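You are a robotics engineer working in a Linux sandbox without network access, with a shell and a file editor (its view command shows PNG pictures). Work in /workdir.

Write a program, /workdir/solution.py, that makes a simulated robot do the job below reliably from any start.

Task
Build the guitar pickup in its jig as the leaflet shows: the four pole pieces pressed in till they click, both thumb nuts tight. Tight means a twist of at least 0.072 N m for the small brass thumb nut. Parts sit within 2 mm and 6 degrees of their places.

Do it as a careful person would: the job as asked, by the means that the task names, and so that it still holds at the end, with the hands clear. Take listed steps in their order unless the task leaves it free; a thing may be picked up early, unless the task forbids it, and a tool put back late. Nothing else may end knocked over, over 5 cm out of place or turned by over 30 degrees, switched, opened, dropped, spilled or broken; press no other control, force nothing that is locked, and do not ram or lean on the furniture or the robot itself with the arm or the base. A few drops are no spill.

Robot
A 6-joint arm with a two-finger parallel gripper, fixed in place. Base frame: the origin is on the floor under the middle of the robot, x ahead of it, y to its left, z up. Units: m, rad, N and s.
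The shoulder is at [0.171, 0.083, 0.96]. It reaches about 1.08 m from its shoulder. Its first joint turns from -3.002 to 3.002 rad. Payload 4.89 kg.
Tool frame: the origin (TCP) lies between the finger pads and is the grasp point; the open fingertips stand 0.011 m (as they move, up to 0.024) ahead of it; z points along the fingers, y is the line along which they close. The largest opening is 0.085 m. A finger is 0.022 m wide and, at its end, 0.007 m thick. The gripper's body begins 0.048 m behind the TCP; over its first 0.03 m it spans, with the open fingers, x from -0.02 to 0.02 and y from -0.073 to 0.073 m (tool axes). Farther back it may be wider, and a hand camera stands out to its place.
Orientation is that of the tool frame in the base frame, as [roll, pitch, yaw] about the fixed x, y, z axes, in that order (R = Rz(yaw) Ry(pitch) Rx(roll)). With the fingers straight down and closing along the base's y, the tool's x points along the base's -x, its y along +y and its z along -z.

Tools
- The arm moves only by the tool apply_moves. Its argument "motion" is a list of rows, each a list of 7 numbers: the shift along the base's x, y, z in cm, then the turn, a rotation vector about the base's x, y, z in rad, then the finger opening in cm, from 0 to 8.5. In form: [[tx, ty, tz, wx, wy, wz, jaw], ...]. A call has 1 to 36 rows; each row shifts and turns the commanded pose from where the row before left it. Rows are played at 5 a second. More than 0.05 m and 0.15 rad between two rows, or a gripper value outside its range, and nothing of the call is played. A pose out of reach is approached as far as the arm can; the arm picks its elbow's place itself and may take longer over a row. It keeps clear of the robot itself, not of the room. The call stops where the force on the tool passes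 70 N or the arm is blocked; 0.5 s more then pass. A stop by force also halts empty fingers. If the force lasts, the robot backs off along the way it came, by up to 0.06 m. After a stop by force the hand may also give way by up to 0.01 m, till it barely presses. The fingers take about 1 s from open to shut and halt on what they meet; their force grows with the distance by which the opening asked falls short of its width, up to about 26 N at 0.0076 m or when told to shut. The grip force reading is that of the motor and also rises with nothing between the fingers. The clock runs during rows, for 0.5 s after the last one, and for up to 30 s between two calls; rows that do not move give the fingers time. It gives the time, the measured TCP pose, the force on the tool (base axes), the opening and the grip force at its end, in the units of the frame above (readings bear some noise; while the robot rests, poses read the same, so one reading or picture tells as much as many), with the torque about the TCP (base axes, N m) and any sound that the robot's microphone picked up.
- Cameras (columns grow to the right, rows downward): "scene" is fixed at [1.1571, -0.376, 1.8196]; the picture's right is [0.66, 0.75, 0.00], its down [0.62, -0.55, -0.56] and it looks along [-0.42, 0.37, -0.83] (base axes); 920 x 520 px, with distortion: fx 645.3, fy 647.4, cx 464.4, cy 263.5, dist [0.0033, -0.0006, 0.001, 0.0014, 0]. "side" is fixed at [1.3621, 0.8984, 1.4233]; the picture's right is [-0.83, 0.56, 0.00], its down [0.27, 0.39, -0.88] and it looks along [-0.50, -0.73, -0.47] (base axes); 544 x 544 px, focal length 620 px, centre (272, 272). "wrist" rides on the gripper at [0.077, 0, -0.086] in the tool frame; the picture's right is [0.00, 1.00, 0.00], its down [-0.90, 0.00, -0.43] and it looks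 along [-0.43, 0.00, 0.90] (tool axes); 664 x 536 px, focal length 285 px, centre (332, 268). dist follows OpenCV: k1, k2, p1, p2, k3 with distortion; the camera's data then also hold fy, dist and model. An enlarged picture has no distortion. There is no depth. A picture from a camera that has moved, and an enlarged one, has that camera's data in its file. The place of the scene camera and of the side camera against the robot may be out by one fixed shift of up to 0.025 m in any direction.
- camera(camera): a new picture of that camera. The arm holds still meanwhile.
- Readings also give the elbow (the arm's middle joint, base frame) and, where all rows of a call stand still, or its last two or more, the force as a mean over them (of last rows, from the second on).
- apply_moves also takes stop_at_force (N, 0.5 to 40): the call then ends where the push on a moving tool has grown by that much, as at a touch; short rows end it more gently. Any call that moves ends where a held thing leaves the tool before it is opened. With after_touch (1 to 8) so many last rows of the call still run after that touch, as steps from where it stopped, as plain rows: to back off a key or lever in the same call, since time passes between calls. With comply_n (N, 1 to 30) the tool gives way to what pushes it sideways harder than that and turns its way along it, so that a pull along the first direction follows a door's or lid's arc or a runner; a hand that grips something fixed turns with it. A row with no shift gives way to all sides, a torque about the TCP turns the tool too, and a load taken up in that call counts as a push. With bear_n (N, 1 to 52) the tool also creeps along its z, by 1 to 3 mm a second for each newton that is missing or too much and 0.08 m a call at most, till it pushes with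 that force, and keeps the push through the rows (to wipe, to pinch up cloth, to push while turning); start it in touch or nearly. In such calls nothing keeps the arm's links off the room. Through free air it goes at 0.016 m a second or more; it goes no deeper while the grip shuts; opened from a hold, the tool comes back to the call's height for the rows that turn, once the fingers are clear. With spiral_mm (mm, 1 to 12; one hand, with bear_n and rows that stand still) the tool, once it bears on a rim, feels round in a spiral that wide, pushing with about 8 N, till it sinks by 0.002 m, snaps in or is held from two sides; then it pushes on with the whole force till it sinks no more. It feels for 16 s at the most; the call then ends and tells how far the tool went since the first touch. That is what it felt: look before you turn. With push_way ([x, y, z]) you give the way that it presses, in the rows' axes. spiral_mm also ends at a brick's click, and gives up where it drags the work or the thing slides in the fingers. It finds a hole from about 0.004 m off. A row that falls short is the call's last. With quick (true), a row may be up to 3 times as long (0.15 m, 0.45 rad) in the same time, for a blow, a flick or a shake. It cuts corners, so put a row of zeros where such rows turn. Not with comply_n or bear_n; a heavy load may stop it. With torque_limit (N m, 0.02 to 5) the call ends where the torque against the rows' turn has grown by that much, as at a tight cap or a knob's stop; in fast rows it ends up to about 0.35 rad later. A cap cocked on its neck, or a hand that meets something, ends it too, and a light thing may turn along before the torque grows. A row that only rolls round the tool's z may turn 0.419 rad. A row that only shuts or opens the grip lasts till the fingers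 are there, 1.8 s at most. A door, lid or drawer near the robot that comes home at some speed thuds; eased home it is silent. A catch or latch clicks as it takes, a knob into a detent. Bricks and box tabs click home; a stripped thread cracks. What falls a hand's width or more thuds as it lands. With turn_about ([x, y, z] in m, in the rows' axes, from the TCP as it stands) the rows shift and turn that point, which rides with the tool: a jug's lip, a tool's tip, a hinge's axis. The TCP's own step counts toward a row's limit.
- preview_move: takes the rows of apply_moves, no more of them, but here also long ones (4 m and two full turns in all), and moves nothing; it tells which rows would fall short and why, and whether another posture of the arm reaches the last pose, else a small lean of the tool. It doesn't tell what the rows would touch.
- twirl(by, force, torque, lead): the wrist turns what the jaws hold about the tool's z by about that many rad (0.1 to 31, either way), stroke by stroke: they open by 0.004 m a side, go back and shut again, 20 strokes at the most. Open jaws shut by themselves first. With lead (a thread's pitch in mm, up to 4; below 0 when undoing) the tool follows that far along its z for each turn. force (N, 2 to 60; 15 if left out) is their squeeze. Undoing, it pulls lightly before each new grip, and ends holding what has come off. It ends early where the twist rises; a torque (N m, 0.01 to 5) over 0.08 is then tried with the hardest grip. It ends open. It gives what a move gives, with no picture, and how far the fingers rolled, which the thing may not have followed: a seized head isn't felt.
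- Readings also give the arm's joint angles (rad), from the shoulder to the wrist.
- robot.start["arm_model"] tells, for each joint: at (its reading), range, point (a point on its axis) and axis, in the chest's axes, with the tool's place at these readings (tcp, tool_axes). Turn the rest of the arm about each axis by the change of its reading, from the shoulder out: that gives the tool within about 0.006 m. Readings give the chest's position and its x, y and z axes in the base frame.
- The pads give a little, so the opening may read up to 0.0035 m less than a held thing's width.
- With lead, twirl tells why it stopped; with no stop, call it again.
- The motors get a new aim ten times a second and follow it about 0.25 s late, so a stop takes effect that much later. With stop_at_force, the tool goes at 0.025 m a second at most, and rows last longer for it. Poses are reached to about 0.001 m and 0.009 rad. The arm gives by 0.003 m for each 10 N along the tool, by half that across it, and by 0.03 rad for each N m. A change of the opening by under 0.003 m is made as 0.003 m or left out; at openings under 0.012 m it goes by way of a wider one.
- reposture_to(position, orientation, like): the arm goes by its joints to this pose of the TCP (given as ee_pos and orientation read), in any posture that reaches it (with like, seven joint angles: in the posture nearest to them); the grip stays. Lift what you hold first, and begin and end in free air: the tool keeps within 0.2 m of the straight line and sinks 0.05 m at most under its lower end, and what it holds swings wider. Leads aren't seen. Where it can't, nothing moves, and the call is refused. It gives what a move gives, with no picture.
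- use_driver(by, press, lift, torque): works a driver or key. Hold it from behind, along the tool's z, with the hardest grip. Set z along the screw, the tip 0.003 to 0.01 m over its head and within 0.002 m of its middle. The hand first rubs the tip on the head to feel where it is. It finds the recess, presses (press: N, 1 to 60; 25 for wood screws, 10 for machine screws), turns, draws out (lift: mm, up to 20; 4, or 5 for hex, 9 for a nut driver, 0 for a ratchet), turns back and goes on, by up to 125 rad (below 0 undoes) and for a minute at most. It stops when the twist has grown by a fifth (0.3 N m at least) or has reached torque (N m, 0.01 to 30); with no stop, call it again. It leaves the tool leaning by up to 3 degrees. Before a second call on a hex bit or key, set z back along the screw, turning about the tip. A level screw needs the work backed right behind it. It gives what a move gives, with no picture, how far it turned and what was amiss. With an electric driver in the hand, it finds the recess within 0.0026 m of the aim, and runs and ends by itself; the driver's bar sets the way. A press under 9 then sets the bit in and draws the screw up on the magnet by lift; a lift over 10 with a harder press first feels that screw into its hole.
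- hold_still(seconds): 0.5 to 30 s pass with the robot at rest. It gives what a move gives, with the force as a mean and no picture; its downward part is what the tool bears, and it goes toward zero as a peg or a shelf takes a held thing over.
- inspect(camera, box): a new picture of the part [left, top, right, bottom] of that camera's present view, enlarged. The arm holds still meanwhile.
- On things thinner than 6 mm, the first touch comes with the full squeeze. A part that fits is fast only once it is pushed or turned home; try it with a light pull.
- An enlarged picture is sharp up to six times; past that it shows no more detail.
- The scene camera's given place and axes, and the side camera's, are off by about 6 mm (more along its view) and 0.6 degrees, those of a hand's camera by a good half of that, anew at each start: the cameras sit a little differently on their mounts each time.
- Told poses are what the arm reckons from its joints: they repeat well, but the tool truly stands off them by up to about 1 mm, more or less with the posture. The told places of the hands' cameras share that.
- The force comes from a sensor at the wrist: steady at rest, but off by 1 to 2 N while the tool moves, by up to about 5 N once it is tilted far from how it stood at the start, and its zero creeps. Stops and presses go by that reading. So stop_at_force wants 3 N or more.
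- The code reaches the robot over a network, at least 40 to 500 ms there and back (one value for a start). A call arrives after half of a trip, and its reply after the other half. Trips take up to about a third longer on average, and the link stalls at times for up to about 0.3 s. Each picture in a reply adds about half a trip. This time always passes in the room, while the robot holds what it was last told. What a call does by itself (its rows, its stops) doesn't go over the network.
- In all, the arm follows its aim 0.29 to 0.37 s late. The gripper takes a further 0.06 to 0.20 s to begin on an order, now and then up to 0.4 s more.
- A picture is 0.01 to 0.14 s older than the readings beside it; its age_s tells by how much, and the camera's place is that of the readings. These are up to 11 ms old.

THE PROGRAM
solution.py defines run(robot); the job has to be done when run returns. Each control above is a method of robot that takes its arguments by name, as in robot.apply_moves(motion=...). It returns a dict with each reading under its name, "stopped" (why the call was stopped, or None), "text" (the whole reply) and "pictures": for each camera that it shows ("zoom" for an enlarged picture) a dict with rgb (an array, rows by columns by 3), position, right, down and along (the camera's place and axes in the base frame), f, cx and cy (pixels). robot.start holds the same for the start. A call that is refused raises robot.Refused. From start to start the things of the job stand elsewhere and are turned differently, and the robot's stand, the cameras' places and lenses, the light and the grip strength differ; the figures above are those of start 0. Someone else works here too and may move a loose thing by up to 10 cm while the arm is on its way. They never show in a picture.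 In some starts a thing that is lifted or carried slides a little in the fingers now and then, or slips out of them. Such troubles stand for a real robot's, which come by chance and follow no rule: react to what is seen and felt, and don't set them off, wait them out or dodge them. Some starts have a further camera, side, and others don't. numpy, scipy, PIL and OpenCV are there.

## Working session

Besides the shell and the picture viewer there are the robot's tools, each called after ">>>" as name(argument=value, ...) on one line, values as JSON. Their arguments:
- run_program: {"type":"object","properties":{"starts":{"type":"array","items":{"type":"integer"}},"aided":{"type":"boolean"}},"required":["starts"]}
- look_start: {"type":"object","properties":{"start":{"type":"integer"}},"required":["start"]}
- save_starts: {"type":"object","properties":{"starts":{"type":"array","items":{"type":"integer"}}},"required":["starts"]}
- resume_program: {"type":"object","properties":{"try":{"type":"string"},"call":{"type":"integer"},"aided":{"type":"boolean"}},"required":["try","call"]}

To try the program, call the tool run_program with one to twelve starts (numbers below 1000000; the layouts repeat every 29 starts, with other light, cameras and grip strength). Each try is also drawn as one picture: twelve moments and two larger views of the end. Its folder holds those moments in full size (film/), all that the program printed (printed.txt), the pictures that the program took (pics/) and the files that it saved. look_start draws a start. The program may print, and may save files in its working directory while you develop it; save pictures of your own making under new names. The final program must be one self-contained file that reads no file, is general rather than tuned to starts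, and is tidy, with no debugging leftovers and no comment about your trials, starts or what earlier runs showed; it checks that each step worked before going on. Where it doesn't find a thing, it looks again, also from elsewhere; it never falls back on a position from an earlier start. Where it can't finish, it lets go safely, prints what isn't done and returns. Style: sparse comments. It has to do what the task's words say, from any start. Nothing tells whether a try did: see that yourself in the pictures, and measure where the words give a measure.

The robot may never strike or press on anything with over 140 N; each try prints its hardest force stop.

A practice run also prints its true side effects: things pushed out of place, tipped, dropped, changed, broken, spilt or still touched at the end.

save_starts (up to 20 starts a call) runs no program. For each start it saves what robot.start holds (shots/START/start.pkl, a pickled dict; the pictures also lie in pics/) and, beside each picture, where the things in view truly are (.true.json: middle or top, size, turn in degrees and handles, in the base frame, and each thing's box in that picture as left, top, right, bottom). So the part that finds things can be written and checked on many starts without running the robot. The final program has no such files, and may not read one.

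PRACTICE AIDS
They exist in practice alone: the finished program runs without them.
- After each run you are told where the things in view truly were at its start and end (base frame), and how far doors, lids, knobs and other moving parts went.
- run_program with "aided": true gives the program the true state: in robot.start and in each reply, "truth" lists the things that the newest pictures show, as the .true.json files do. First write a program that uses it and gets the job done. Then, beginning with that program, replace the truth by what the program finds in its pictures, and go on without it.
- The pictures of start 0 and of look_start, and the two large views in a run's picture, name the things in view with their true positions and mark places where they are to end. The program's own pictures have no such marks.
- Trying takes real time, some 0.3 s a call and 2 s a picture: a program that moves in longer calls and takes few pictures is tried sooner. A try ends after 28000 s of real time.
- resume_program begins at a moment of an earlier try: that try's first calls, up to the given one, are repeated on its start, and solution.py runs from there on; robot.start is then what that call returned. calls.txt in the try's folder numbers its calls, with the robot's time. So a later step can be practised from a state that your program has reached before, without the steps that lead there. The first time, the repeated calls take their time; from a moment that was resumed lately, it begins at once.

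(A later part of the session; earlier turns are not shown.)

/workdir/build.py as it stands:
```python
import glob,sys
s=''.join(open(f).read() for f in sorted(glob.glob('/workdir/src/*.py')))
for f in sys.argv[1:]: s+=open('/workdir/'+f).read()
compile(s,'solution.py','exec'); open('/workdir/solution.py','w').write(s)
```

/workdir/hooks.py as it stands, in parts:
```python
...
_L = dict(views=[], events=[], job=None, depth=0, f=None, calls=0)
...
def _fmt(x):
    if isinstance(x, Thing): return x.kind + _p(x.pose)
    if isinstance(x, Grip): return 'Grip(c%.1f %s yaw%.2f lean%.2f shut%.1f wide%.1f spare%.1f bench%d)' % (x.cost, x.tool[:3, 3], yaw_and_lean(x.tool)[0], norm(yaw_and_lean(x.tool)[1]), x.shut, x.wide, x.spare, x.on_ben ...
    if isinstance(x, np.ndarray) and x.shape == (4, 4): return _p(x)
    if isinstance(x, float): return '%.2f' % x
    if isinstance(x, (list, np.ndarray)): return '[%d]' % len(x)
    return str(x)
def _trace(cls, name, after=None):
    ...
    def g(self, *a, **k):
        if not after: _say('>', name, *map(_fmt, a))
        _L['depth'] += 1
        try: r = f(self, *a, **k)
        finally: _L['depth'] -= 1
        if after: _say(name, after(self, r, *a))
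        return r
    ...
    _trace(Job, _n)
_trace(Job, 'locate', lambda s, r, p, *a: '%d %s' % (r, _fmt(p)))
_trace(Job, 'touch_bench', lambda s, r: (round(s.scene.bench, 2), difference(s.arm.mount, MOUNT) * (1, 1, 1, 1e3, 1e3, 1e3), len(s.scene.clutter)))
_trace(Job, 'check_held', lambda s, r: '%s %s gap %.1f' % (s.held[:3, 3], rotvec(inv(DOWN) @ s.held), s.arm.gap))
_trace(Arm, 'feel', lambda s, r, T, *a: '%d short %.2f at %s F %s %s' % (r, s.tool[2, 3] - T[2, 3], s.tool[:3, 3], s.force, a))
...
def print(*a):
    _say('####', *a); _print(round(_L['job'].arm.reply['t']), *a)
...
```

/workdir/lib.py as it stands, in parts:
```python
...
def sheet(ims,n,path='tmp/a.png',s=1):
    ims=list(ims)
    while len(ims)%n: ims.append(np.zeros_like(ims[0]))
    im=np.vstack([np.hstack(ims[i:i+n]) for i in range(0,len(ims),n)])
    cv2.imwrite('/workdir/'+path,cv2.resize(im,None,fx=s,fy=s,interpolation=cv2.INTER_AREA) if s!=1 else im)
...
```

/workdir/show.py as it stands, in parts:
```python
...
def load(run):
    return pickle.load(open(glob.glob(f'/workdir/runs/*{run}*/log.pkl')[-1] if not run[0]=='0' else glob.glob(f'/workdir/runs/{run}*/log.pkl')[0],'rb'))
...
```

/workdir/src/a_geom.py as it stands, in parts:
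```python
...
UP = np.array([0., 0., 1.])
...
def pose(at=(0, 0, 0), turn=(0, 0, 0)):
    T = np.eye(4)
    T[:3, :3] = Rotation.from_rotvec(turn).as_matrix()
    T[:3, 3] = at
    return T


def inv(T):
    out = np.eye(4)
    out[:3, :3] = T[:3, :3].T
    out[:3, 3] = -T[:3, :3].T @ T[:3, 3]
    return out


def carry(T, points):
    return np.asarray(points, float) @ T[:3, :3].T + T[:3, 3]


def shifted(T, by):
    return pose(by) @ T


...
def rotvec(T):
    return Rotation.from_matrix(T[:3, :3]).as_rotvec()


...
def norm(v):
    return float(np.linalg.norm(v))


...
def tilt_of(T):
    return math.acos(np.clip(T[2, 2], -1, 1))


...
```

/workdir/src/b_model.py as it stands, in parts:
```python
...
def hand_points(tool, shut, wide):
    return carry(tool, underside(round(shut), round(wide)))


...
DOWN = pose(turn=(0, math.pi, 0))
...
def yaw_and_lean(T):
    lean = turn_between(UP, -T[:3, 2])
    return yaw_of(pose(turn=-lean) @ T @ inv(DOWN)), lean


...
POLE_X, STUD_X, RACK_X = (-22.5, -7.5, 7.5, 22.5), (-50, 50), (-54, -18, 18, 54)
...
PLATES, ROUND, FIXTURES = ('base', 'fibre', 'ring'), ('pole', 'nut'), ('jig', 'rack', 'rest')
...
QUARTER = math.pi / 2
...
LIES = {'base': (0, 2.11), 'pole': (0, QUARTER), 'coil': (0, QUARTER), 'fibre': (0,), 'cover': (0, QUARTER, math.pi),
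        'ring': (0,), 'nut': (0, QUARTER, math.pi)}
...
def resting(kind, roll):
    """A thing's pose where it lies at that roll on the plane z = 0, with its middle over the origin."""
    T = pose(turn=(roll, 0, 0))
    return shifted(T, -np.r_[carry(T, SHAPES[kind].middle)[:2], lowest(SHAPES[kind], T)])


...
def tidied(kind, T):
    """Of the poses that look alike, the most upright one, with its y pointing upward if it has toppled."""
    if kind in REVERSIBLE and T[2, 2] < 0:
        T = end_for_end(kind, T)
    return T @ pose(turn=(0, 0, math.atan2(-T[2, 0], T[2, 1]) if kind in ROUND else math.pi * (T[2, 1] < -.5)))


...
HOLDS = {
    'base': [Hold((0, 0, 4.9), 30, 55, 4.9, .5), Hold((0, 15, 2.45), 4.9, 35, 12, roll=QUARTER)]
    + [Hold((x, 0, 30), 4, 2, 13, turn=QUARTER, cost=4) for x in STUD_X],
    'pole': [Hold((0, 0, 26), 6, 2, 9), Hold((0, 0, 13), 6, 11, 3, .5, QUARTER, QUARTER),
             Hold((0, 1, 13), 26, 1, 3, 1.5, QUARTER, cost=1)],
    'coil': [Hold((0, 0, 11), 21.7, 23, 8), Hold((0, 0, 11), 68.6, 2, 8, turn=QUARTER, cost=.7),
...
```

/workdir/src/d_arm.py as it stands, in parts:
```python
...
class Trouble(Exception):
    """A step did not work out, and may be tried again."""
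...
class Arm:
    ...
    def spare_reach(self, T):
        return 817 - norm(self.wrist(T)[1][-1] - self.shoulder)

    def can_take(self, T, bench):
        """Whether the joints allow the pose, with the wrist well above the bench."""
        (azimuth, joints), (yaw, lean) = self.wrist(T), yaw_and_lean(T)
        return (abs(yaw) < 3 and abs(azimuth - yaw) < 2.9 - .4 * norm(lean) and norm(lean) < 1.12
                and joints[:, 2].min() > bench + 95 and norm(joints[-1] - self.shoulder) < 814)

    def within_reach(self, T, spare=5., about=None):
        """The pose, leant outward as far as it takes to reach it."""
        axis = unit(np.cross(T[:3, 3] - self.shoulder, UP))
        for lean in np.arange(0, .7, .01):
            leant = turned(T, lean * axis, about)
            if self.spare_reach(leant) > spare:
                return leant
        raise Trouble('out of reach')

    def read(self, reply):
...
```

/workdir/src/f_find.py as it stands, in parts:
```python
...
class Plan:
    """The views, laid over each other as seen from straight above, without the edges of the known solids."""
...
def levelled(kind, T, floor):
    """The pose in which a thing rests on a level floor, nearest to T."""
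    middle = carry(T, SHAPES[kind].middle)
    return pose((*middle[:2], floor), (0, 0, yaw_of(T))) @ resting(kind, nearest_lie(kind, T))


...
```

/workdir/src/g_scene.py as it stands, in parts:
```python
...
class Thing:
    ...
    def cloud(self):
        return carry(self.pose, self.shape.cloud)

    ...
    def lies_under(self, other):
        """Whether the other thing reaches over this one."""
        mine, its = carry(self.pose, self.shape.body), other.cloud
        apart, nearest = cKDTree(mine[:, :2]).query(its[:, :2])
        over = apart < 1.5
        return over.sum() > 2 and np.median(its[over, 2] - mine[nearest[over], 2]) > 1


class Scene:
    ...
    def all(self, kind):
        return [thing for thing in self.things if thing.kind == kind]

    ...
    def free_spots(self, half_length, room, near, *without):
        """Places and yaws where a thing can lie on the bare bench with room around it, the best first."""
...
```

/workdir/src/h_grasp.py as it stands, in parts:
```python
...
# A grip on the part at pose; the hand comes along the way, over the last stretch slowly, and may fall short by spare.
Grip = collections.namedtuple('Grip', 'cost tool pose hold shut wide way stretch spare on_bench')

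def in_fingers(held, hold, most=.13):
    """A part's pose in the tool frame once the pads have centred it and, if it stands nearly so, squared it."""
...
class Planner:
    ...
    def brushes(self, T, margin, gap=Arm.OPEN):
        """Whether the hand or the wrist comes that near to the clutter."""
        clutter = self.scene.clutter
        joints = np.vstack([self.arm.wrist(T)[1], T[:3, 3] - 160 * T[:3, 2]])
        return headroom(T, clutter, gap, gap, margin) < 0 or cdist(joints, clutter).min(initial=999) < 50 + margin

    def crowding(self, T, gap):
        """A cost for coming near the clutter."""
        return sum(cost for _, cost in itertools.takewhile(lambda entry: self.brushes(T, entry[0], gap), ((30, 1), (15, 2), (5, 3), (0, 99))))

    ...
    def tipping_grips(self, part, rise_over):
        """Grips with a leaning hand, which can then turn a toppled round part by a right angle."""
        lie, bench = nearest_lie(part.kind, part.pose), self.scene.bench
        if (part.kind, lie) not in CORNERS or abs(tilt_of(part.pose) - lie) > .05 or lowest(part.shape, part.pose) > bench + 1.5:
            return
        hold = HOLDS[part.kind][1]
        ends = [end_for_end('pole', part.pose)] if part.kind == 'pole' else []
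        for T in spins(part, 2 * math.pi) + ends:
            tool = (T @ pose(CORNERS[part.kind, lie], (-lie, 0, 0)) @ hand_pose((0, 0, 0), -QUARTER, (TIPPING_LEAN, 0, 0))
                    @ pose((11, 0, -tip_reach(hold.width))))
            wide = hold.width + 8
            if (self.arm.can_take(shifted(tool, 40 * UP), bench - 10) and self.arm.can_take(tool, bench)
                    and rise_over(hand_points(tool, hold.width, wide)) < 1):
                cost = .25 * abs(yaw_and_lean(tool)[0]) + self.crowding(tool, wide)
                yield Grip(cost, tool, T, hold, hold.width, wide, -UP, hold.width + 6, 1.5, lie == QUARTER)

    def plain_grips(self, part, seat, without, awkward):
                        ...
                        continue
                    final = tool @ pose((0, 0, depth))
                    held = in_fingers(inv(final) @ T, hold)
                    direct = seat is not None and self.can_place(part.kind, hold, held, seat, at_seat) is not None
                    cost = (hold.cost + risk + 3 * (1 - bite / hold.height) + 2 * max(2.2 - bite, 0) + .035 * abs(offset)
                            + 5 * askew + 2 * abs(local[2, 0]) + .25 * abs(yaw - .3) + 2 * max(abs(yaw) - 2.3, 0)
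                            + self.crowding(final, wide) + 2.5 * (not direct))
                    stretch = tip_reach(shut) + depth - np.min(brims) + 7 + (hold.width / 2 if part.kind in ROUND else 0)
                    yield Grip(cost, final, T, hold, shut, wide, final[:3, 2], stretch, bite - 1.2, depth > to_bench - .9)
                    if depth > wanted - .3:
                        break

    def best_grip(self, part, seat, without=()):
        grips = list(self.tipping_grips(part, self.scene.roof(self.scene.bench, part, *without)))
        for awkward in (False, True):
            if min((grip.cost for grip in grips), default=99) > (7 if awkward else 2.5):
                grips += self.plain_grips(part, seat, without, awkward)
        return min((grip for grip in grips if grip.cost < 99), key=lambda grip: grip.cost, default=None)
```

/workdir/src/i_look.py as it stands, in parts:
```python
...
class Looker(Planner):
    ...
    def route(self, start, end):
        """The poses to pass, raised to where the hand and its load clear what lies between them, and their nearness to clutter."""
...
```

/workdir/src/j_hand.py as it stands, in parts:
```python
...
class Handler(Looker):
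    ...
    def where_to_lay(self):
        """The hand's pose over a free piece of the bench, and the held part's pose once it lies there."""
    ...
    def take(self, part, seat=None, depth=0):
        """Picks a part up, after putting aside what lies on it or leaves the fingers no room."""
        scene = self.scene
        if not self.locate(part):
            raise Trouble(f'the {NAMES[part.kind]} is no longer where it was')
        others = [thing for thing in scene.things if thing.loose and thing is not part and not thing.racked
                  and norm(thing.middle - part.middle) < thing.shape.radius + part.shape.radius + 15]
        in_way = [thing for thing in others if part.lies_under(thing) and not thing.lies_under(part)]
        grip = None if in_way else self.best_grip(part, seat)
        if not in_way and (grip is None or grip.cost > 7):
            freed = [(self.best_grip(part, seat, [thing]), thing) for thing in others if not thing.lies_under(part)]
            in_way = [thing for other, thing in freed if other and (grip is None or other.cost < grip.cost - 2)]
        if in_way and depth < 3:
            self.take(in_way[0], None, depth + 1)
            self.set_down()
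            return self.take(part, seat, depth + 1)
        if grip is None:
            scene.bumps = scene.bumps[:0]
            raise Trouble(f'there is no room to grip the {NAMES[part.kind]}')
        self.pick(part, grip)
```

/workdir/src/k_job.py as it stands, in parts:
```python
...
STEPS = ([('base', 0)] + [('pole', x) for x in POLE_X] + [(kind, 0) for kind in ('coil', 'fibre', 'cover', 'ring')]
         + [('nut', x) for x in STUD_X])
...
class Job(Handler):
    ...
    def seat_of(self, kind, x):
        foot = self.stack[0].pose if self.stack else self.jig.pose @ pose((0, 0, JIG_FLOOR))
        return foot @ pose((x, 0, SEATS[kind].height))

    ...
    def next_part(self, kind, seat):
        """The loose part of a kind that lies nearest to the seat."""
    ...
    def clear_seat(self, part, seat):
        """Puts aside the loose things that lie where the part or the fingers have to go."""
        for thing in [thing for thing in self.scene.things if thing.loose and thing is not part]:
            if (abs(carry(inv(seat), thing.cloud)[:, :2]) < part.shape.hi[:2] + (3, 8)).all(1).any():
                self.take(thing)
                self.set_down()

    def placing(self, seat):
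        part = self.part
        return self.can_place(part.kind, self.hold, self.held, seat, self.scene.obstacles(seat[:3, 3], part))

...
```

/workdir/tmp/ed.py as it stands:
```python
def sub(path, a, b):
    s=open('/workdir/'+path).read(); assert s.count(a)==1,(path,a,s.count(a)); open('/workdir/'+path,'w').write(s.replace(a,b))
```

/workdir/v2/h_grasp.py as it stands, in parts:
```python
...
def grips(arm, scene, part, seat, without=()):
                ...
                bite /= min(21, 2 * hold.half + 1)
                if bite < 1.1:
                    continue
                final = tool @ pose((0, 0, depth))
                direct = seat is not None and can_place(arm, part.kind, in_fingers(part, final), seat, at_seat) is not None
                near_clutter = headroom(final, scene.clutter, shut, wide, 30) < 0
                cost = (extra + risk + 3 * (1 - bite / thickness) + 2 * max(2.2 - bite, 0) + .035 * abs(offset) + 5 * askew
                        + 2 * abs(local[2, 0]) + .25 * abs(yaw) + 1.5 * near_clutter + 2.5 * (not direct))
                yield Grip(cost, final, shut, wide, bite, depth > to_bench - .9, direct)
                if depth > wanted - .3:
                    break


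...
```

```bash
cd /workdir && (OMP_NUM_THREADS=1 python tmp/det.py 38 39 40 41 42 > tmp/d1.txt 2>&1 & OMP_NUM_THREADS=1 python tmp/det.py 43 44 45 46 47 > tmp/d2.txt 2>&1; wait); cat tmp/d1.txt tmp/d2.txt
```

```text
38 rough 855.4 433 [array([-3.78, -1.3 , -5.34])] 5
    855.5 jig 0.8 rack 0.9 base 0.4 fibre 0.7 ring 0.4 cover 1.0 coil 0.4 nut 0.8 nut 1.4 rest 0.8 rest 0.9 rest 3.6 786 24
39 rough 863.4 457 [array([-1.64, -2.46,  2.16])] 5
    863.1 jig 1.4 rack 0.7 base 0.8 fibre 0.7 ring 0.8 cover 0.7 coil 1.8 nut 4.9 nut 5.3 rest 1.2 rest 1.5 1005 26
40 rough 854.8 399 [array([ 0.87,  0.95, -6.17])] 4
    855.4 jig 1.2 rack 1.2 base 0.9 fibre 0.8 ring 0.4 cover 0.6 coil 1.7 nut 1.4 nut 3.7 rest 1.0 rest 1.1 717 26
41 rough 859.4 321 [array([-0.92, -2.49, -1.52])] 5
    859.3 jig 1.0 rack 0.4 base 0.6 fibre 1.4 ring 0.5 cover 0.6 coil 0.9 nut 2.2 nut 1.7 rest 0.9 rest 0.9 rest 5.4 1053 27
42 rough 855.8 592 [array([-7.19,  1.23, -5.3 ])] 5
    858.7 jig 1.3 rack 1.2 base 1.1 fibre 0.6 ring 0.3 cover 1.2 coil 0.8 nut 3.5 nut 3.5 rest 1.1 rest 1.3 132 26
43 rough 865.7 457 [array([-2.45, -1.75,  4.87])] 5
    865.8 jig 1.1 rack 0.8 base 1.0 fibre 0.3 ring 0.6 cover 0.6 coil 1.8 nut 1.8 nut 1.6 rest 0.9 873 25
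44 rough 858.6 474 [array([-4.1 ,  2.94, -2.98])] 5
    861.7 jig 1.8 rack 0.7 base 1.4 fibre 1.4 ring 0.7 cover 0.9 coil 1.1 nut 0.9 nut 1.3 rest 1.6 rest 4.1 rest 3.4 810 26
45 rough 861.9 478 [array([-1.44,  1.77,  0.88])] 4
    861.6 jig 1.1 rack 0.7 base 1.1 fibre 0.5 ring 0.6 cover 1.1 coil 2.6 nut 1.1 nut 2.7 rest 1.0 rest 1.0 rest 1.1 111 25
46 rough 863.1 556 [array([-1.5 ,  0.54,  2.04])] 5
    864.1 jig 1.4 rack 0.8 base 1.5 fibre 0.3 ring 0.3 cover 0.9 coil 0.7 nut 2.4 nut 2.0 rest 1.1 rest 1.3 1053 26
47 rough 862.5 475 [array([0.15, 0.86, 1.03])] 5
    860.6 jig 1.6 rack 1.3 base 1.5 fibre 7.8 ring 0.8 cover 1.2 coil 1.1 nut 2.0 nut 4.1 rest 1.4 rest 1.5 rest 1.5 792 26
```

```bash
cd /workdir && cat > tmp/plan.py <<'E'
import sys; sys.path.insert(0,'/workdir')
from lib import *
import time
GT=pickle.load(open('tmp/gt.pkl','rb'))
class R:
    start=pickle.load(open('/workdir/shots/0/start.pkl','rb'))
def job_of(s):
    S=pickle.load(open(f'tmp/scene{s}.pkl','rb')); j=Job(R); sc=j.scene; sc.bench=860.
    sc.things=[Thing(k,tidied(k,levelled(k,T,860) if k=='nut' else T)) for k,T in S['things']]; sc.clutter=S['clutter']; sc.bare=S['bare']
    sc.plan=Plan([],860,S['grid'][0,0],S['grid'][-1,-1]+.1); j.jig=sc.all('jig')[0]
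    sc.things+=[Thing('pole',sc.all('rack')[0].pose@pose((x,0,4.5)),racked=True) for x in RACK_X]
    return j
def fg(g): 
    return 'none' if g is None else 'c%.1f h%d y%.2f l%.2f sp%.1f'%(g.cost,[i for H in HOLDS.values() for i,h in enumerate(H) if h is g.hold][0],yaw_and_lean(g.tool)[0],norm(yaw_and_lean(g.tool)[1]),g.spare)
def chain(j,part,seat):
    out=[]
    for _ in range(5):
        t=time.time(); g=j.best_grip(part,seat); out.append(fg(g)+' %.1fs'%(time.time()-t))
        if g is None: break
        j.part,j.hold,j.held=part,g.hold,in_fingers(inv(g.tool)@g.pose,g.hold); j.arm.gap=j.arm.jaw=g.hold.width
        if j.placing(seat) is not None: out.append('OK'); break
        t=time.time(); tool,part.pose=j.where_to_lay(); out.append('lay y%.2f l%.2f t%.2f %.1fs'%(yaw_and_lean(tool)[0],norm(yaw_and_lean(tool)[1]),tilt_of(part.pose),time.time()-t))
        t=time.time(); r=j.route(g.tool,shifted(tool,20*UP)); out[-1]+=' r%d z%.0f %.1fs'%(len(r),r[-1][2,3],time.time()-t)
    j.part=None
    return ' | '.join(out)
if __name__=='__main__':
  for s in map(int,sys.argv[2:]):
    j=job_of(s); sc=j.scene
    if sys.argv[1]=='n':
        for kind,x in STEPS:
            seat=j.seat_of(kind,x); part=j.next_part(kind,seat); print(s,kind,chain(j,part,seat))
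            part.pose,part.loose=seat,False; j.stack.append(part)
    else:
        rng=np.random.default_rng(s)
        for kind,x in STEPS:
            seat=j.seat_of(kind,x); part=j.next_part(kind,seat)
            for lie in LIES[kind][1:]:
                spot=list(itertools.islice(sc.free_spots(part.shape.hi[0],25,j.jig.pose[:3,3]+(*rng.uniform(-150,150,2),0),part),4))[rng.integers(4)]
                part.pose=spot@pose(turn=(0,0,rng.uniform(-3,3) if kind in ROUND else math.pi*rng.integers(2)))@resting(kind,lie)
                print(s,kind,'%.1f'%lie,chain(j,part,seat))
            part.pose,part.loose=seat,False; j.stack.append(part)
E
OMP_NUM_THREADS=1 python tmp/plan.py n 46 45 && OMP_NUM_THREADS=1 python tmp/plan.py t 46 45
```

```text
46 base c5.3 h2 y1.31 l0.00 sp11.8 0.3s | OK
46 pole c0.0 h0 y0.26 l0.00 sp7.8 0.1s | OK
46 pole c0.0 h0 y0.26 l0.00 sp7.8 0.0s | OK
46 pole c0.0 h0 y0.26 l0.00 sp7.8 0.1s | OK
46 pole c0.0 h0 y0.26 l0.00 sp7.8 0.1s | OK
46 coil c0.3 h0 y1.44 l0.00 sp6.8 0.0s | OK
46 fibre none 2.1s
46 cover c1.1 h0 y1.64 l0.00 sp8.0 0.1s | OK
46 ring c0.3 h0 y1.52 l0.18 sp3.8 1.4s | OK
46 nut c0.0 h0 y0.28 l0.00 sp5.6 0.0s | OK
46 nut c0.0 h0 y0.34 l0.00 sp5.6 0.0s | OK
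45 base c1.4 h0 y0.54 l0.02 sp2.3 0.5s | OK
45 pole c0.0 h0 y0.26 l0.00 sp7.8 0.0s | OK
45 pole c0.0 h0 y0.26 l0.00 sp7.8 0.0s | OK
45 pole c0.0 h0 y0.26 l0.00 sp7.8 0.0s | OK
45 pole c0.0 h0 y0.26 l0.00 sp7.8 0.0s | OK
45 coil c0.3 h0 y1.52 l0.00 sp6.8 0.0s | OK
45 fibre none 3.0s
45 cover c0.4 h0 y0.71 l0.07 sp11.3 0.1s | OK
45 ring c3.1 h0 y1.68 l0.20 sp0.7 0.5s | OK
45 nut c0.0 h0 y0.38 l0.00 sp5.6 0.0s | OK
45 nut c0.0 h0 y0.26 l0.00 sp5.6 0.0s | OK
46 base 2.1 c2.6 h1 y-0.00 l0.54 sp10.8 0.1s | lay y0.00 l0.94 t0.00 0.0s r2 z928 0.0s | c2.7 h0 y0.00 l0.00 sp3.5 0.1s | lay y0.00 l0.00 t0.00 0.0s r2 z910 0.0s | c2.7 h0 y0.00 l0.00 sp3.5 0.1s | lay y0.00 l0.00 t0.00 0.0s r2 z910 0.0s | c2.7 h0 y0.00 l0.00 sp3.5 0.1s | lay y0.00 l0.00 t0.00 0.0s r2 z910 0.0s | c2.7 h0 y0.00 l0.00 sp3.5 0.1s | lay y0.00 l0.00 t0.00 0.0s r2 z910 0.0s
46 pole 1.6 c2.9 h1 y0.78 l0.00 sp1.5 0.0s | lay y0.79 l0.00 t1.57 0.0s r2 z910 0.0s | c0.6 h1 y-2.36 l1.00 sp1.5 0.0s | lay y-1.57 l0.57 t0.00 0.0s r2 z925 0.0s | c0.0 h0 y0.26 l0.00 sp7.8 0.0s | OK
46 pole 1.6 c2.9 h1 y-0.08 l0.00 sp1.5 0.0s | lay y-1.57 l0.00 t1.57 0.0s r2 z910 0.0s | c3.1 h1 y1.57 l0.00 sp1.5 0.0s | lay y0.79 l0.00 t1.57 0.0s r2 z910 0.0s | c0.6 h1 y-2.36 l1.00 sp1.5 0.0s | lay y-1.57 l0.57 t0.00 0.0s r2 z925 0.0s | c0.0 h0 y0.26 l0.00 sp7.8 0.0s | OK
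46 pole 1.6 c2.8 h1 y0.47 l0.00 sp1.5 0.0s | lay y1.57 l0.00 t1.57 0.0s r2 z910 0.0s | c3.1 h1 y1.57 l0.00 sp1.5 0.0s | lay y0.79 l0.00 t1.57 0.0s r2 z910 0.0s | c0.6 h1 y-2.36 l1.00 sp1.5 0.0s | lay y-1.57 l0.57 t0.00 0.0s r2 z925 0.0s | c0.0 h0 y0.26 l0.00 sp7.8 0.0s | OK
46 pole 1.6 c2.8 h1 y0.54 l0.00 sp1.5 0.0s | lay y0.79 l0.00 t1.57 0.0s r2 z910 0.0s | c0.6 h1 y-2.36 l1.00 sp1.5 0.0s | lay y-1.57 l0.57 t0.00 0.0s r2 z925 0.0s | c0.0 h0 y0.26 l0.00 sp7.8 0.0s | OK
46 coil 1.6 c2.8 h2 y1.57 l0.00 sp8.8 0.0s | lay y1.57 l0.80 t0.00 0.0s r2 z922 0.0s | c0.3 h0 y1.57 l0.00 sp6.8 0.0s | OK
46 cover 1.6 c2.6 h2 y0.00 l0.00 sp10.8 0.0s | lay y0.00 l0.93 t0.00 0.0s r2 z929 0.0s | c0.1 h0 y0.00 l0.00 sp11.3 0.0s | OK
46 cover 3.1 c2.6 h3 y0.79 l0.00 sp10.8 0.0s | lay y0.00 l0.87 t1.57 0.0s r2 z927 0.0s | c2.6 h2 y0.00 l0.00 sp10.8 0.0s | lay y0.00 l0.93 t0.00 0.0s r2 z929 0.0s | c0.1 h0 y0.00 l0.00 sp11.3 0.0s | OK
46 nut 1.6 c2.8 h1 y1.40 l0.00 sp3.8 0.0s | lay y-1.57 l0.00 t1.57 0.0s r2 z930 0.0s | c2.8 h1 y1.57 l0.00 sp3.8 0.0s | lay y0.79 l0.00 t1.57 0.0s r2 z912 0.0s | c0.6 h1 y-2.36 l1.00 sp1.5 0.0s | lay y0.79 l0.57 t0.00 0.0s r2 z916 0.0s | c0.0 h0 y0.26 l0.00 sp5.6 0.0s | OK
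46 nut 3.1 c2.5 h3 y0.21 l0.00 sp5.8 0.0s | lay y-0.00 l0.00 t3.14 0.0s r2 z912 0.0s | c0.5 h1 y-1.83 l1.00 sp1.5 0.0s | lay y-1.57 l0.57 t1.57 0.0s r2 z919 0.0s | c0.4 h1 y-1.57 l1.00 sp1.5 0.0s | lay y-1.57 l0.57 t0.00 0.0s r2 z920 0.0s | c0.0 h0 y0.26 l0.00 sp5.6 0.0s | OK
46 nut 1.6 c2.7 h1 y-0.39 l0.00 sp3.8 0.0s | lay y1.57 l0.00 t1.57 0.0s r2 z912 0.0s | c2.8 h1 y1.57 l0.00 sp3.8 0.0s | lay y0.79 l0.00 t1.57 0.0s r2 z912 0.0s | c0.6 h1 y-2.36 l1.00 sp1.5 0.0s | lay y0.79 l0.57 t0.00 0.0s r2 z916 0.0s | c0.0 h0 y0.26 l0.00 sp5.6 0.0s | OK
46 nut 3.1 c0.4 h1 y-1.56 l1.00 sp1.5 0.0s | lay y-1.57 l0.57 t1.57 0.0s r2 z919 0.0s | c0.4 h1 y-1.57 l1.00 sp1.5 0.0s | lay y-1.57 l0.57 t0.00 0.0s r2 z920 0.0s | c0.0 h0 y0.26 l0.00 sp5.6 0.0s | OK
45 base 2.1 c2.8 h1 y1.57 l0.54 sp10.8 0.1s | lay y-0.00 l0.94 t0.00 0.0s r2 z950 0.0s | c0.2 h0 y-0.00 l0.00 sp3.5 0.1s | OK
45 pole 1.6 c0.5 h1 y-2.15 l1.00 sp1.5 0.0s | lay y-1.57 l0.57 t0.00 0.0s r2 z926 0.0s | c0.0 h0 y0.26 l0.00 sp7.8 0.0s | OK
45 pole 1.6 c3.0 h1 y0.24 l0.01 sp1.4 0.0s | lay y0.79 l0.01 t1.57 0.0s r2 z910 0.0s | c0.6 h1 y-2.36 l1.00 sp1.5 0.0s | lay y-1.57 l0.57 t0.00 0.0s r2 z925 0.0s | c0.0 h0 y0.26 l0.00 sp7.8 0.0s | OK
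45 pole 1.6 c4.0 h2 y0.17 l0.09 sp1.5 0.0s | lay y-0.79 l0.09 t1.57 0.0s r2 z911 0.0s | c0.6 h1 y-2.36 l1.00 sp1.5 0.0s | lay y-1.57 l0.57 t0.00 0.0s r2 z925 0.0s | c0.0 h0 y0.26 l0.00 sp7.8 0.0s | OKTraceback (most recent call last):
  File "/workdir/tmp/plan.py", line 40, in <module>
    print(s,kind,'%.1f'%lie,chain(j,part,seat))
                            ~~~~~^^^^^^^^^^^^^
  File "/workdir/tmp/plan.py", line 18, in chain
    t=time.time(); g=j.best_grip(part,seat); out.append(fg(g)+' %.1fs'%(time.time()-t))
                     ~~~~~~~~~~~^^^^^^^^^^^
  File "/workdir/tmp/all.py", line 1213, in best_grip
    grips += self.plain_grips(part, seat, without, awkward)
  File "/workdir/tmp/all.py", line 1180, in plain_grips
    tool = arm.within_reach(tool, about=centre)
  File "/workdir/tmp/all.py", line 588, in within_reach
    raise Trouble('out of reach')
lib.Trouble: out of reach
```

```bash
cd /workdir && python - <<'E'
import sys; sys.path.insert(0,'/workdir/tmp')
from ed import sub
sub('src/d_arm.py','''            if self.spare_reach(leant) > spare:
                return leant
        raise Trouble('out of reach')
''','''            if self.spare_reach(leant) > spare:
                break
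        return leant
''')
sub('src/h_grasp.py',"'cost tool pose hold shut wide way stretch spare on_bench')","'cost tool pose hold shut wide way stretch spare on_bench direct')")
sub('src/h_grasp.py',"1.5, lie == QUARTER)","1.5, lie == QUARTER, False)")
sub('src/h_grasp.py',"depth > to_bench - .9)","depth > to_bench - .9, direct)")
sub('src/h_grasp.py','''            if (self.arm.can_take(shifted(tool, 40 * UP), bench - 10) and self.arm.can_take(tool, bench)
                    and rise_over(hand_points(tool, hold.width, wide)) < 1):
                cost = .25 * abs(yaw_and_lean(tool)[0]) + self.crowding(tool, wide)
''','''            if (all(self.arm.can_take(shifted(tool, rise * UP), bench) for rise in (0, 60))
                    and rise_over(hand_points(tool, hold.width, wide)) < 1 and not self.brushes(tool, 30)):
                cost = .25 * abs(yaw_and_lean(tool)[0])
''')
sub('src/j_hand.py','''        others = [thing for thing in scene.things if thing.loose and thing is not part and not thing.racked
                  and norm(thing.middle - part.middle) < thing.shape.radius + part.shape.radius + 15]
        in_way = [thing for thing in others if part.lies_under(thing) and not thing.lies_under(part)]
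        grip = None if in_way else self.best_grip(part, seat)
        if not in_way and (grip is None or grip.cost > 7):
            freed = [(self.best_grip(part, seat, [thing]), thing) for thing in others if not thing.lies_under(part)]
            in_way = [thing for other, thing in freed if other and (grip is None or other.cost < grip.cost - 2)]
        if in_way and depth < 3:
            self.take(in_way[0], None, depth + 1)
''','''        grip, in_way = self.grip_or_hindrance(part, seat)
        if in_way and depth < 3:
            self.take(in_way, None, depth + 1)
''')
open('src/h_grasp.py','a').write('''
    def grip_or_hindrance(self, part, seat):
        """The best grip on a part, and the loose thing, if any, that had better be put aside first."""
        places = [part.middle] + ([] if seat is None else [seat[:3, 3]])
        others = [thing for thing in self.scene.things if thing.loose and thing is not part and not thing.racked
                  and cdist([thing.middle], places).min() < thing.shape.radius + part.shape.radius + 15]
        others = sorted((thing for thing in others if not thing.lies_under(part)), key=lambda thing: cdist(thing.cloud, places).min())
        for thing in filter(part.lies_under, others):
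            return None, thing
        grip = self.best_grip(part, seat)
        if others and (grip is None or grip.cost > 7 or seat is not None and part.fallen and not grip.direct):
            for without in [[thing] for thing in others] + [others]:
                freed = self.best_grip(part, seat, without)
                if freed and (grip is None or freed.cost < grip.cost - 2):
                    return grip, without[0]
        return grip, None
''')
sub('tmp/plan.py',"t=time.time(); g=j.best_grip(part,seat); out.append(fg(g)+' %.1fs'%(time.time()-t))",
"t=time.time(); g,w=j.grip_or_hindrance(part,seat); out.append(fg(g)+' %.1fs'%(time.time()-t))\n        if w:\n            out.append('[%s: %s]'%(w.kind,chain(j,w,None))); continue")
sub('tmp/plan.py',"if j.placing(seat) is not None","if seat is not None and j.placing(seat) is not None")
sub('tmp/plan.py',"t=time.time(); r=j.route(g.tool,shifted(tool,20*UP)); out[-1]+=' r%d z%.0f %.1fs'%(len(r),r[-1][2,3],time.time()-t)","r=j.route(g.tool,shifted(tool,20*UP)); out[-1]+=' r%d'%len(r); part.fallen=True\n        if seat is None: break")
sub('tmp/plan.py',"""out.append('lay y%.2f l%.2f t%.2f %.1fs'%(yaw_and_lean(tool)[0],norm(yaw_and_lean(tool)[1]),tilt_of(part.pose),time.time()-t))""","""out.append('lay y%.1f l%.2f t%.1f'%(yaw_and_lean(tool)[0],norm(yaw_and_lean(tool)[1]),tilt_of(part.pose)))""")
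sub('tmp/plan.py',"print(s,kind,chain(j,part,seat))","c=chain(j,part,seat)\n            if kind not in ROUND or c[1]!='0' : print(s,kind,c)")
E
(OMP_NUM_THREADS=1 python tmp/plan.py n 38 39 40 41 42 43 44 45 46 47 > tmp/d1.txt 2>&1 & OMP_NUM_THREADS=1 python tmp/plan.py t 46 45 40 38 > tmp/d2.txt 2>&1; wait); cat tmp/d1.txt; sed -e 's/ sp[0-9.]* [0-9.]*s//g' tmp/d2.txt
```

```text
38 base c2.2 h0 y1.42 l0.06 sp1.1 0.4s | OK
38 coil c0.3 h0 y1.67 l0.00 sp6.8 0.0s | OK
38 fibre c1.2 h0 y0.96 l0.40 sp1.2 0.6s | OK
38 cover c0.3 h0 y-0.31 l0.04 sp11.3 0.1s | OK
38 ring c0.3 h0 y1.58 l0.00 sp3.8 0.1s | OK
39 base c0.4 h0 y1.84 l0.02 sp3.7 0.4s | OK
39 coil none 0.0s | [fibre: c7.4 h2 y1.31 l0.39 sp1.1 2.3s | lay y0.0 l0.77 t0.0 r2] | c0.3 h0 y1.31 l0.00 sp6.8 0.1s | OK
39 fibre c0.3 h0 y0.00 l0.00 sp1.6 0.1s | OK
39 cover c3.1 h0 y2.93 l0.00 sp11.3 0.1s | OK
39 ring c0.3 h0 y1.45 l0.01 sp3.8 0.1s | OK
40 base c0.5 h0 y1.04 l0.07 sp3.7 1.1s | OK
40 coil c2.2 h0 y0.14 l0.00 sp4.1 0.0s | OK
40 fibre c1.4 h0 y0.34 l0.35 sp1.4 0.8s | OK
40 cover c1.0 h0 y0.44 l0.00 sp11.3 0.1s | OK
40 ring c0.3 h0 y1.50 l0.18 sp3.8 1.4s | OK
41 base c0.4 h0 y1.43 l0.00 sp3.5 0.3s | OK
41 coil c1.3 h0 y2.08 l0.00 sp6.0 0.1s | OK
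41 fibre c6.4 h1 y0.24 l0.16 sp0.8 3.4s | lay y-1.6 l0.30 t0.0 r2 | c0.3 h0 y0.00 l0.00 sp1.6 0.1s | OK
41 cover c0.3 h0 y1.44 l0.00 sp11.3 0.1s | OK
41 ring c1.1 h0 y1.60 l0.23 sp2.5 1.2s | OK
42 base c0.4 h0 y-0.85 l0.00 sp3.5 0.2s | OK
42 coil none 0.0s | [fibre: c4.2 h1 y0.24 l0.73 sp1.1 1.6s | lay y0.8 l0.00 t0.0 r2] | c0.4 h0 y1.74 l0.00 sp6.8 0.0s | OK
42 fibre c0.5 h0 y-0.79 l0.00 sp1.6 0.1s | OK
42 cover c0.3 h0 y1.32 l0.00 sp11.3 0.1s | OK
42 ring c0.7 h0 y-1.11 l0.12 sp3.8 1.7s | OK
43 base c0.3 h0 y1.57 l0.01 sp3.7 0.1s | OK
43 coil c0.2 h0 y0.96 l0.00 sp6.8 0.0s | OK
43 fibre c0.4 h0 y-0.47 l0.17 sp1.8 1.0s | OK
43 cover c1.1 h0 y0.09 l0.00 sp11.3 0.0s | OK
43 ring c0.3 h0 y1.52 l0.01 sp3.8 0.1s | OK
44 base c4.1 h2 y0.08 l0.48 sp11.8 0.3s | OK
44 coil c0.4 h0 y1.73 l0.00 sp6.8 0.0s | OK
44 fibre c0.4 h0 y1.04 l0.23 sp1.8 0.9s | OK
44 cover c0.3 h0 y-0.98 l0.00 sp11.3 0.1s | OK
44 ring c0.3 h0 y1.57 l0.00 sp3.8 0.2s | OK
45 base c1.4 h0 y0.54 l0.02 sp2.3 0.5s | OK
45 coil c0.3 h0 y1.52 l0.00 sp6.8 0.0s | OK
45 fibre none 2.9s
45 cover c0.4 h0 y0.71 l0.07 sp11.3 0.1s | OK
45 ring c3.1 h0 y1.68 l0.20 sp0.7 0.5s | OK
46 base c5.3 h2 y1.31 l0.00 sp11.8 0.5s | OK
46 coil c0.3 h0 y1.44 l0.00 sp6.8 0.0s | OK
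46 fibre none 2.0s
46 cover c1.1 h0 y1.64 l0.00 sp8.0 0.1s | OK
46 ring c0.3 h0 y1.52 l0.18 sp3.8 1.3s | OK
47 base c1.1 h0 y1.43 l0.00 sp3.5 0.1s | OK
47 coil c2.9 h0 y1.05 l0.00 sp4.1 0.0s | OK
47 fibre none 0.4s
47 cover c0.4 h0 y1.85 l0.00 sp11.3 0.1s | OK
47 ring c0.3 h0 y1.60 l0.19 sp3.8 1.6s | OK
46 base 2.1 c2.6 h1 y-0.00 l0.54 | lay y0.0 l0.94 t0.0 r2 | c2.7 h0 y0.00 l0.00 | [fibre: c3.6 h0 y-1.23 l0.36 | lay y-0.0 l0.04 t0.0 r2] | c0.2 h0 y0.00 l0.00 | OK
46 pole 1.6 c2.9 h1 y0.78 l0.00 | lay y0.8 l0.00 t1.6 r2 | c0.6 h1 y-2.36 l1.00 | lay y-1.6 l0.57 t0.0 r2 | c0.0 h0 y0.26 l0.00 | OK
46 pole 1.6 c2.9 h1 y-0.08 l0.00 | lay y-1.6 l0.00 t1.6 r2 | c0.4 h1 y-1.57 l1.00 | lay y-1.6 l0.57 t0.0 r2 | c0.0 h0 y0.26 l0.00 | OK
46 pole 1.6 c2.8 h1 y0.47 l0.00 | lay y1.6 l0.00 t1.6 r2 | c0.4 h1 y-1.57 l1.00 | lay y-1.6 l0.57 t0.0 r2 | c0.0 h0 y0.26 l0.00 | OK
46 pole 1.6 c2.8 h1 y0.54 l0.00 | lay y0.8 l0.00 t1.6 r2 | c0.6 h1 y-2.36 l1.00 | lay y-1.6 l0.57 t0.0 r2 | c0.0 h0 y0.26 l0.00 | OK
46 coil 1.6 c2.8 h2 y1.57 l0.00 | lay y1.6 l0.80 t0.0 r2 | c0.3 h0 y1.57 l0.00 | OK
46 cover 1.6 c2.6 h2 y0.00 l0.00 | lay y0.0 l0.93 t0.0 r2 | c0.1 h0 y0.00 l0.00 | OK
46 cover 3.1 c2.6 h3 y0.79 l0.00 | lay y0.0 l0.87 t1.6 r2 | c2.6 h2 y0.00 l0.00 | lay y0.0 l0.93 t0.0 r2 | c0.1 h0 y0.00 l0.00 | OK
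46 nut 1.6 c2.8 h1 y1.40 l0.00 | lay y-1.6 l0.00 t1.6 r2 | c0.4 h1 y-1.57 l1.00 | lay y0.8 l0.57 t0.0 r2 | c0.0 h0 y0.26 l0.00 | OK
46 nut 3.1 c2.5 h3 y0.21 l0.00 | lay y-0.0 l0.00 t3.1 r2 | c0.5 h1 y-1.83 l1.00 | lay y-1.6 l0.57 t1.6 r2 | c0.4 h1 y-1.57 l1.00 | lay y-1.6 l0.57 t0.0 r2 | c0.0 h0 y0.26 l0.00 | OK
46 nut 1.6 c2.7 h1 y-0.39 l0.00 | lay y0.8 l0.00 t1.6 r2 | c0.6 h1 y-2.36 l1.00 | lay y1.6 l0.57 t0.0 r2 | c0.0 h0 y0.26 l0.00 | OK
46 nut 3.1 c0.4 h1 y-1.56 l1.00 | lay y-1.6 l0.57 t1.6 r2 | c0.4 h1 y-1.57 l1.00 | lay y-1.6 l0.57 t0.0 r2 | c0.0 h0 y0.26 l0.00 | OK
45 base 2.1 c2.8 h1 y1.57 l0.54 | lay y-0.0 l0.94 t0.0 r2 | c0.2 h0 y-0.00 l0.00 | OK
45 pole 1.6 c0.5 h1 y-2.15 l1.00 | lay y-1.6 l0.57 t0.0 r2 | c0.0 h0 y0.26 l0.00 | OK
45 pole 1.6 c3.0 h1 y0.24 l0.01 | lay y0.8 l0.01 t1.6 r2 | c0.6 h1 y-2.36 l1.00 | lay y-1.6 l0.57 t0.0 r2 | c0.0 h0 y0.26 l0.00 | OK
45 pole 1.6 c4.0 h2 y0.17 l0.09 | lay y-0.8 l0.09 t1.6 r2 | c0.6 h1 y-2.36 l1.00 | lay y-1.6 l0.57 t0.0 r2 | c0.0 h0 y0.26 l0.00 | OK
45 pole 1.6 none 1.0s
45 coil 1.6 c2.7 h2 y0.79 l0.02 | lay y0.8 l0.80 t0.0 r2 | c0.1 h0 y0.79 l0.00 | OK
45 cover 1.6 c2.6 h2 y0.79 l0.00 | lay y-0.0 l0.93 t0.0 r2 | c0.1 h0 y-0.00 l0.00 | OK
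45 cover 3.1 c2.6 h3 y0.79 l0.00 | lay y0.0 l0.87 t1.6 r2 | c2.6 h2 y0.00 l0.00 | lay y0.8 l0.93 t0.0 r2 | c0.1 h0 y0.79 l0.00 | OK
45 nut 1.6 c0.6 h1 y-2.25 l1.00 | lay y-0.0 l0.57 t0.0 r2 | c0.0 h0 y0.26 l0.00 | OK
45 nut 3.1 c0.5 h1 y-1.88 l1.00 | lay y1.6 l0.57 t1.6 r2 | c0.4 h1 y1.57 l1.00 | lay y-1.6 l0.57 t0.0 r2 | c0.0 h0 y0.26 l0.00 | OK
45 nut 1.6 c4.9 h2 y0.03 l0.37 | lay y-0.8 l0.37 t1.6 r2 | c0.6 h1 y-2.36 l1.00 | lay y-1.6 l0.57 t0.0 r2 | c0.0 h0 y0.26 l0.00 | OK
45 nut 3.1 c0.4 h1 y-1.52 l1.00 | lay y1.6 l0.57 t1.6 r2 | c0.4 h1 y1.57 l1.00 | lay y-1.6 l0.57 t0.0 r2 | c0.0 h0 y0.26 l0.00 | OK
40 base 2.1 c2.8 h1 y1.57 l0.54 | lay y-0.0 l0.94 t0.0 r2 | c0.2 h0 y-0.00 l0.00 | OK
40 pole 1.6 c2.9 h1 y-0.15 l0.00 | lay y-1.6 l0.00 t1.6 r2 | c0.4 h1 y-1.57 l1.00 | lay y-1.6 l0.57 t0.0 r2 | c0.0 h0 y0.26 l0.00 | OK
40 pole 1.6 c3.1 h1 y-0.97 l0.00 | lay y1.6 l0.00 t1.6 r2 | c0.4 h1 y-1.57 l1.00 | lay y-1.6 l0.57 t0.0 r2 | c0.0 h0 y0.26 l0.00 | OK
40 pole 1.6 c2.9 h1 y-0.39 l0.00 | lay y1.6 l0.00 t1.6 r2 | c0.4 h1 y-1.57 l1.00 | lay y-1.6 l0.57 t0.0 r2 | c0.0 h0 y0.26 l0.00 | OK
40 pole 1.6 c0.2 h1 y-0.95 l1.00 | lay y-1.6 l0.57 t0.0 r2 | c0.0 h0 y0.26 l0.00 | OK
40 coil 1.6 c2.8 h2 y1.57 l0.00 | lay y0.0 l0.80 t0.0 r2 | c0.1 h0 y0.00 l0.00 | OK
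40 cover 1.6 c2.6 h2 y-0.00 l0.00 | lay y-0.0 l0.93 t0.0 r2 | c0.1 h0 y-0.00 l0.00 | OK
40 cover 3.1 c2.6 h3 y0.00 l0.00 | lay y0.0 l0.87 t1.6 r2 | c2.6 h2 y0.00 l0.00 | lay y-0.8 l0.93 t0.0 r2 | c0.3 h0 y-0.79 l0.00 | OK
40 nut 1.6 c2.5 h1 y0.19 l0.00 | lay y1.6 l0.00 t1.6 r2 | c0.4 h1 y-1.57 l1.00 | lay y-1.6 l0.57 t0.0 r2 | c0.0 h0 y0.26 l0.00 | OK
40 nut 3.1 c0.4 h1 y1.44 l1.00 | lay y-1.6 l0.57 t1.6 r2 | c0.4 h1 y-1.57 l1.00 | lay y-1.6 l0.57 t0.0 r2 | c0.0 h0 y0.26 l0.00 | OK
40 nut 1.6 c2.6 h1 y-0.07 l0.00 | lay y1.6 l0.00 t1.6 r2 | c0.4 h1 y-1.57 l1.00 | lay y-1.6 l0.57 t0.0 r2 | c0.0 h0 y0.26 l0.00 | OK
40 nut 3.1 c0.5 h1 y-2.13 l1.00 | lay y-1.6 l0.57 t1.6 r2 | c0.4 h1 y-1.57 l1.00 | lay y-1.6 l0.57 t0.0 r2 | c0.0 h0 y0.26 l0.00 | OK
38 base 2.1 c2.8 h1 y1.57 l0.54 | lay y-1.6 l0.94 t0.0 r2 | c0.4 h0 y1.57 l0.00 | OK
38 pole 1.6 c4.5 h1 y-0.35 l0.05 | lay y1.6 l0.05 t1.6 r2 | c0.4 h1 y1.57 l1.00 | lay y-1.6 l0.57 t0.0 r2 | c0.0 h0 y0.26 l0.00 | OK
38 pole 1.6 c5.7 h1 y-0.88 l0.06 | lay y-1.6 l0.04 t1.6 r2 | c0.4 h1 y1.57 l1.00 | lay y-1.6 l0.57 t0.0 r2 | c0.0 h0 y0.26 l0.00 | OK
38 pole 1.6 c3.1 h1 y1.81 l0.00 | lay y-1.6 l0.00 t1.6 r2 | c0.4 h1 y1.57 l1.00 | lay y-1.6 l0.57 t0.0 r2 | c0.0 h0 y0.26 l0.00 | OK
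38 pole 1.6 c4.6 h1 y0.16 l0.06 | lay y-1.6 l0.06 t1.6 r2 | c0.4 h1 y1.57 l1.00 | lay y-1.6 l0.57 t0.0 r2 | c0.0 h0 y0.26 l0.00 | OK
38 coil 1.6 c3.3 h2 y1.57 l0.09 | lay y-1.6 l0.80 t0.0 r2 | c0.3 h0 y1.57 l0.00 | OK
38 cover 1.6 c3.3 h2 y1.57 l0.10 | lay y-1.6 l0.93 t0.0 r2 | c0.3 h0 y1.57 l0.00 | OK
38 cover 3.1 c2.6 h3 y0.79 l0.00 | lay y-1.6 l0.87 t1.6 r2 | c2.8 h2 y1.57 l0.00 | lay y0.0 l0.93 t0.0 r2 | c0.1 h0 y0.00 l0.00 | OK
38 nut 1.6 c2.8 h1 y-0.52 l0.01 | lay y-1.6 l0.01 t1.6 r2 | c0.4 h1 y-1.57 l1.00 | lay y-0.0 l0.57 t0.0 r2 | c0.0 h0 y0.26 l0.00 | OK
38 nut 3.1 c0.5 h1 y-1.98 l1.00 | lay y1.6 l0.57 t1.6 r2 | c0.4 h1 y1.57 l1.00 | lay y-1.6 l0.57 t0.0 r2 | c0.0 h0 y0.26 l0.00 | OK
38 nut 1.6 c2.7 h1 y-0.64 l0.00 | lay y-1.6 l0.00 t1.6 r2 | c0.4 h1 y1.57 l1.00 | lay y-1.6 l0.57 t0.0 r2 | c0.0 h0 y0.26 l0.00 | OK
38 nut 3.1 c2.7 h3 y-0.07 l0.06 | lay y-0.0 l0.06 t3.1 r2 | c0.3 h1 y1.31 l1.00 | lay y1.6 l0.57 t1.6 r2 | c0.4 h1 y1.57 l1.00 | lay y-1.6 l0.57 t0.0 r2 | c0.0 h0 y0.26 l0.00 | OK
```

```bash
cd /workdir && cat > tmp/q.py <<'E'
import sys; sys.path.insert(0,'/workdir/tmp')
from plan import *
for s in (45,46,47):
    j=job_of(s); p=j.scene.all('fibre')[0]; c=carry(inv(j.jig.pose),p.cloud)
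    print(s,p.middle,tilt_of(p.pose),c.min(0),c.max(0),fg(j.best_grip(p,j.seat_of('fibre',0))))
    print([ (t.kind,round(cdist(t.cloud[::3,:2],p.cloud[:,:2]).min())) for t in j.scene.things if t is not p and norm(t.middle-p.middle)<120], cdist(j.scene.clutter[:,:2],p.cloud[:,:2]).min())
sheet([cv2.imread(f'tmp/plan{s}.png') for s in (45,46,47)],3,s=1.4)
E
python tmp/q.py
```

```text
45 [947.5   48.91 868.17] 0.2309990541944231 [-49.43 -60.56  -1.09] [ 18.09 -14.85  17.46] c1.4 h0 y1.11 l0.07 sp1.5
[('jig', 0)] 269.314834418932
46 [841.31  51.55 868.06] 0.37084394476803406 [-48.31 -50.62  -0.67] [ 21.22 -11.92  16.81] c1.1 h0 y-1.23 l0.36 sp1.7
[('jig', 0), ('coil', 64)] 213.7761676007126
47 [803.14  -2.58 870.52] 0.0525898543351493 [ -0.32 -17.07   7.2 ] [67.19 31.17 13.87] c2.0 h0 y1.08 l0.01 sp1.3
[('jig', 0), ('rack', 67), ('nut', 57), ('pole', 80), ('pole', 76), ('pole', 86)] 179.7453327734619
```

View /workdir/tmp/a.png

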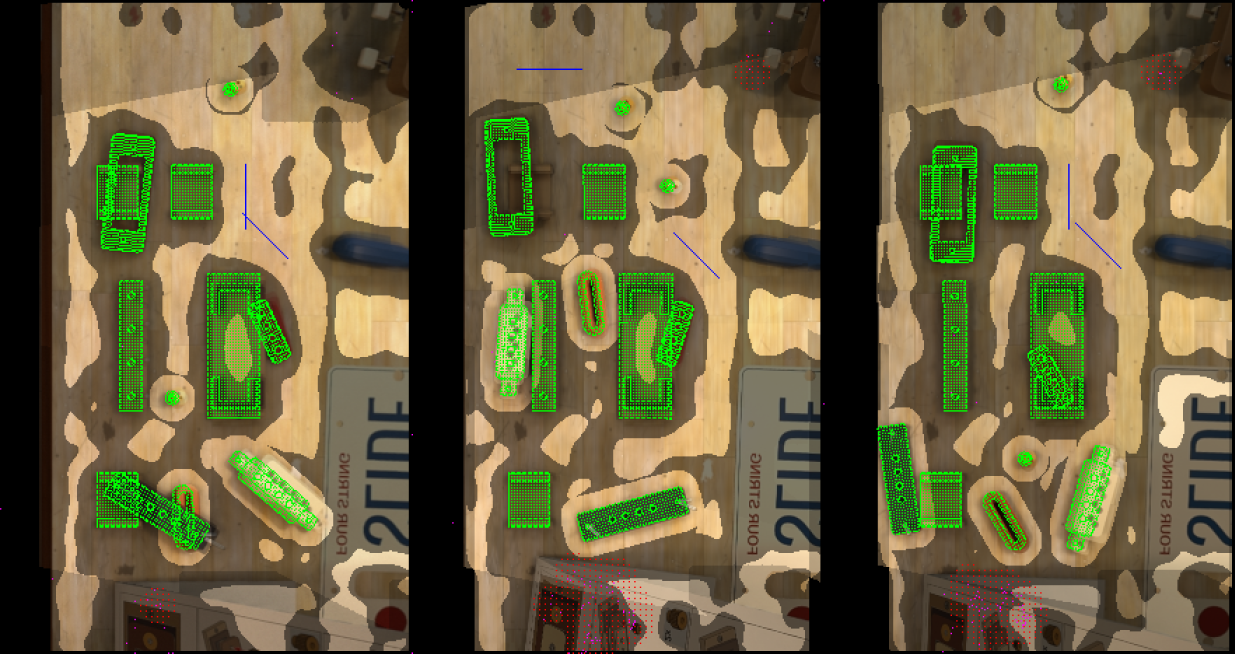

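```bash
cd /workdir && python - <<'E'
import sys; sys.path.insert(0,'/workdir/tmp')
from ed import sub
sub('src/k_job.py',"part.shape.hi[:2] + (3, 8)","part.shape.hi[:2] + (3, 14)")
sub('hooks.py',"""_trace(Job, 'check_held', lambda s, r: '%s %s gap %.1f' % (s.held[:3, 3], rotvec(inv(DOWN) @ s.held), s.arm.gap))""",
"""_KN = {'base': 'studded', 'coil': 'copper', 'fibre': 'fibre', 'cover': 'cream', 'ring': 'ring', 'pole': 'steel pole', 'nut': 'nut'}
def _truth(p):
    T = [t for t in _L.get('truth') or [] if _KN[p.kind] in t['name']]
    if not T: return ''
    t = min(T, key=lambda t: norm(np.array(t['centre']) * 1000 - p.middle))
    return ' TRUE %s t%d:%d' % (np.round(np.array(t['centre']) * 1000 - p.middle, 1), t['tilt'], math.degrees(tilt_of(p.pose)))
_trace(Job, 'check_held', lambda s, r: '%s %s gap %.1f' % (s.held[:3, 3], rotvec(inv(DOWN) @ s.held), s.arm.gap) + _truth(s.part))""")
sub('hooks.py',"'%d %s' % (r, _fmt(p)))","'%d %s' % (r, _fmt(p)) + _truth(p))")
E
python build.py hooks.py
```

```text
(no output)
```

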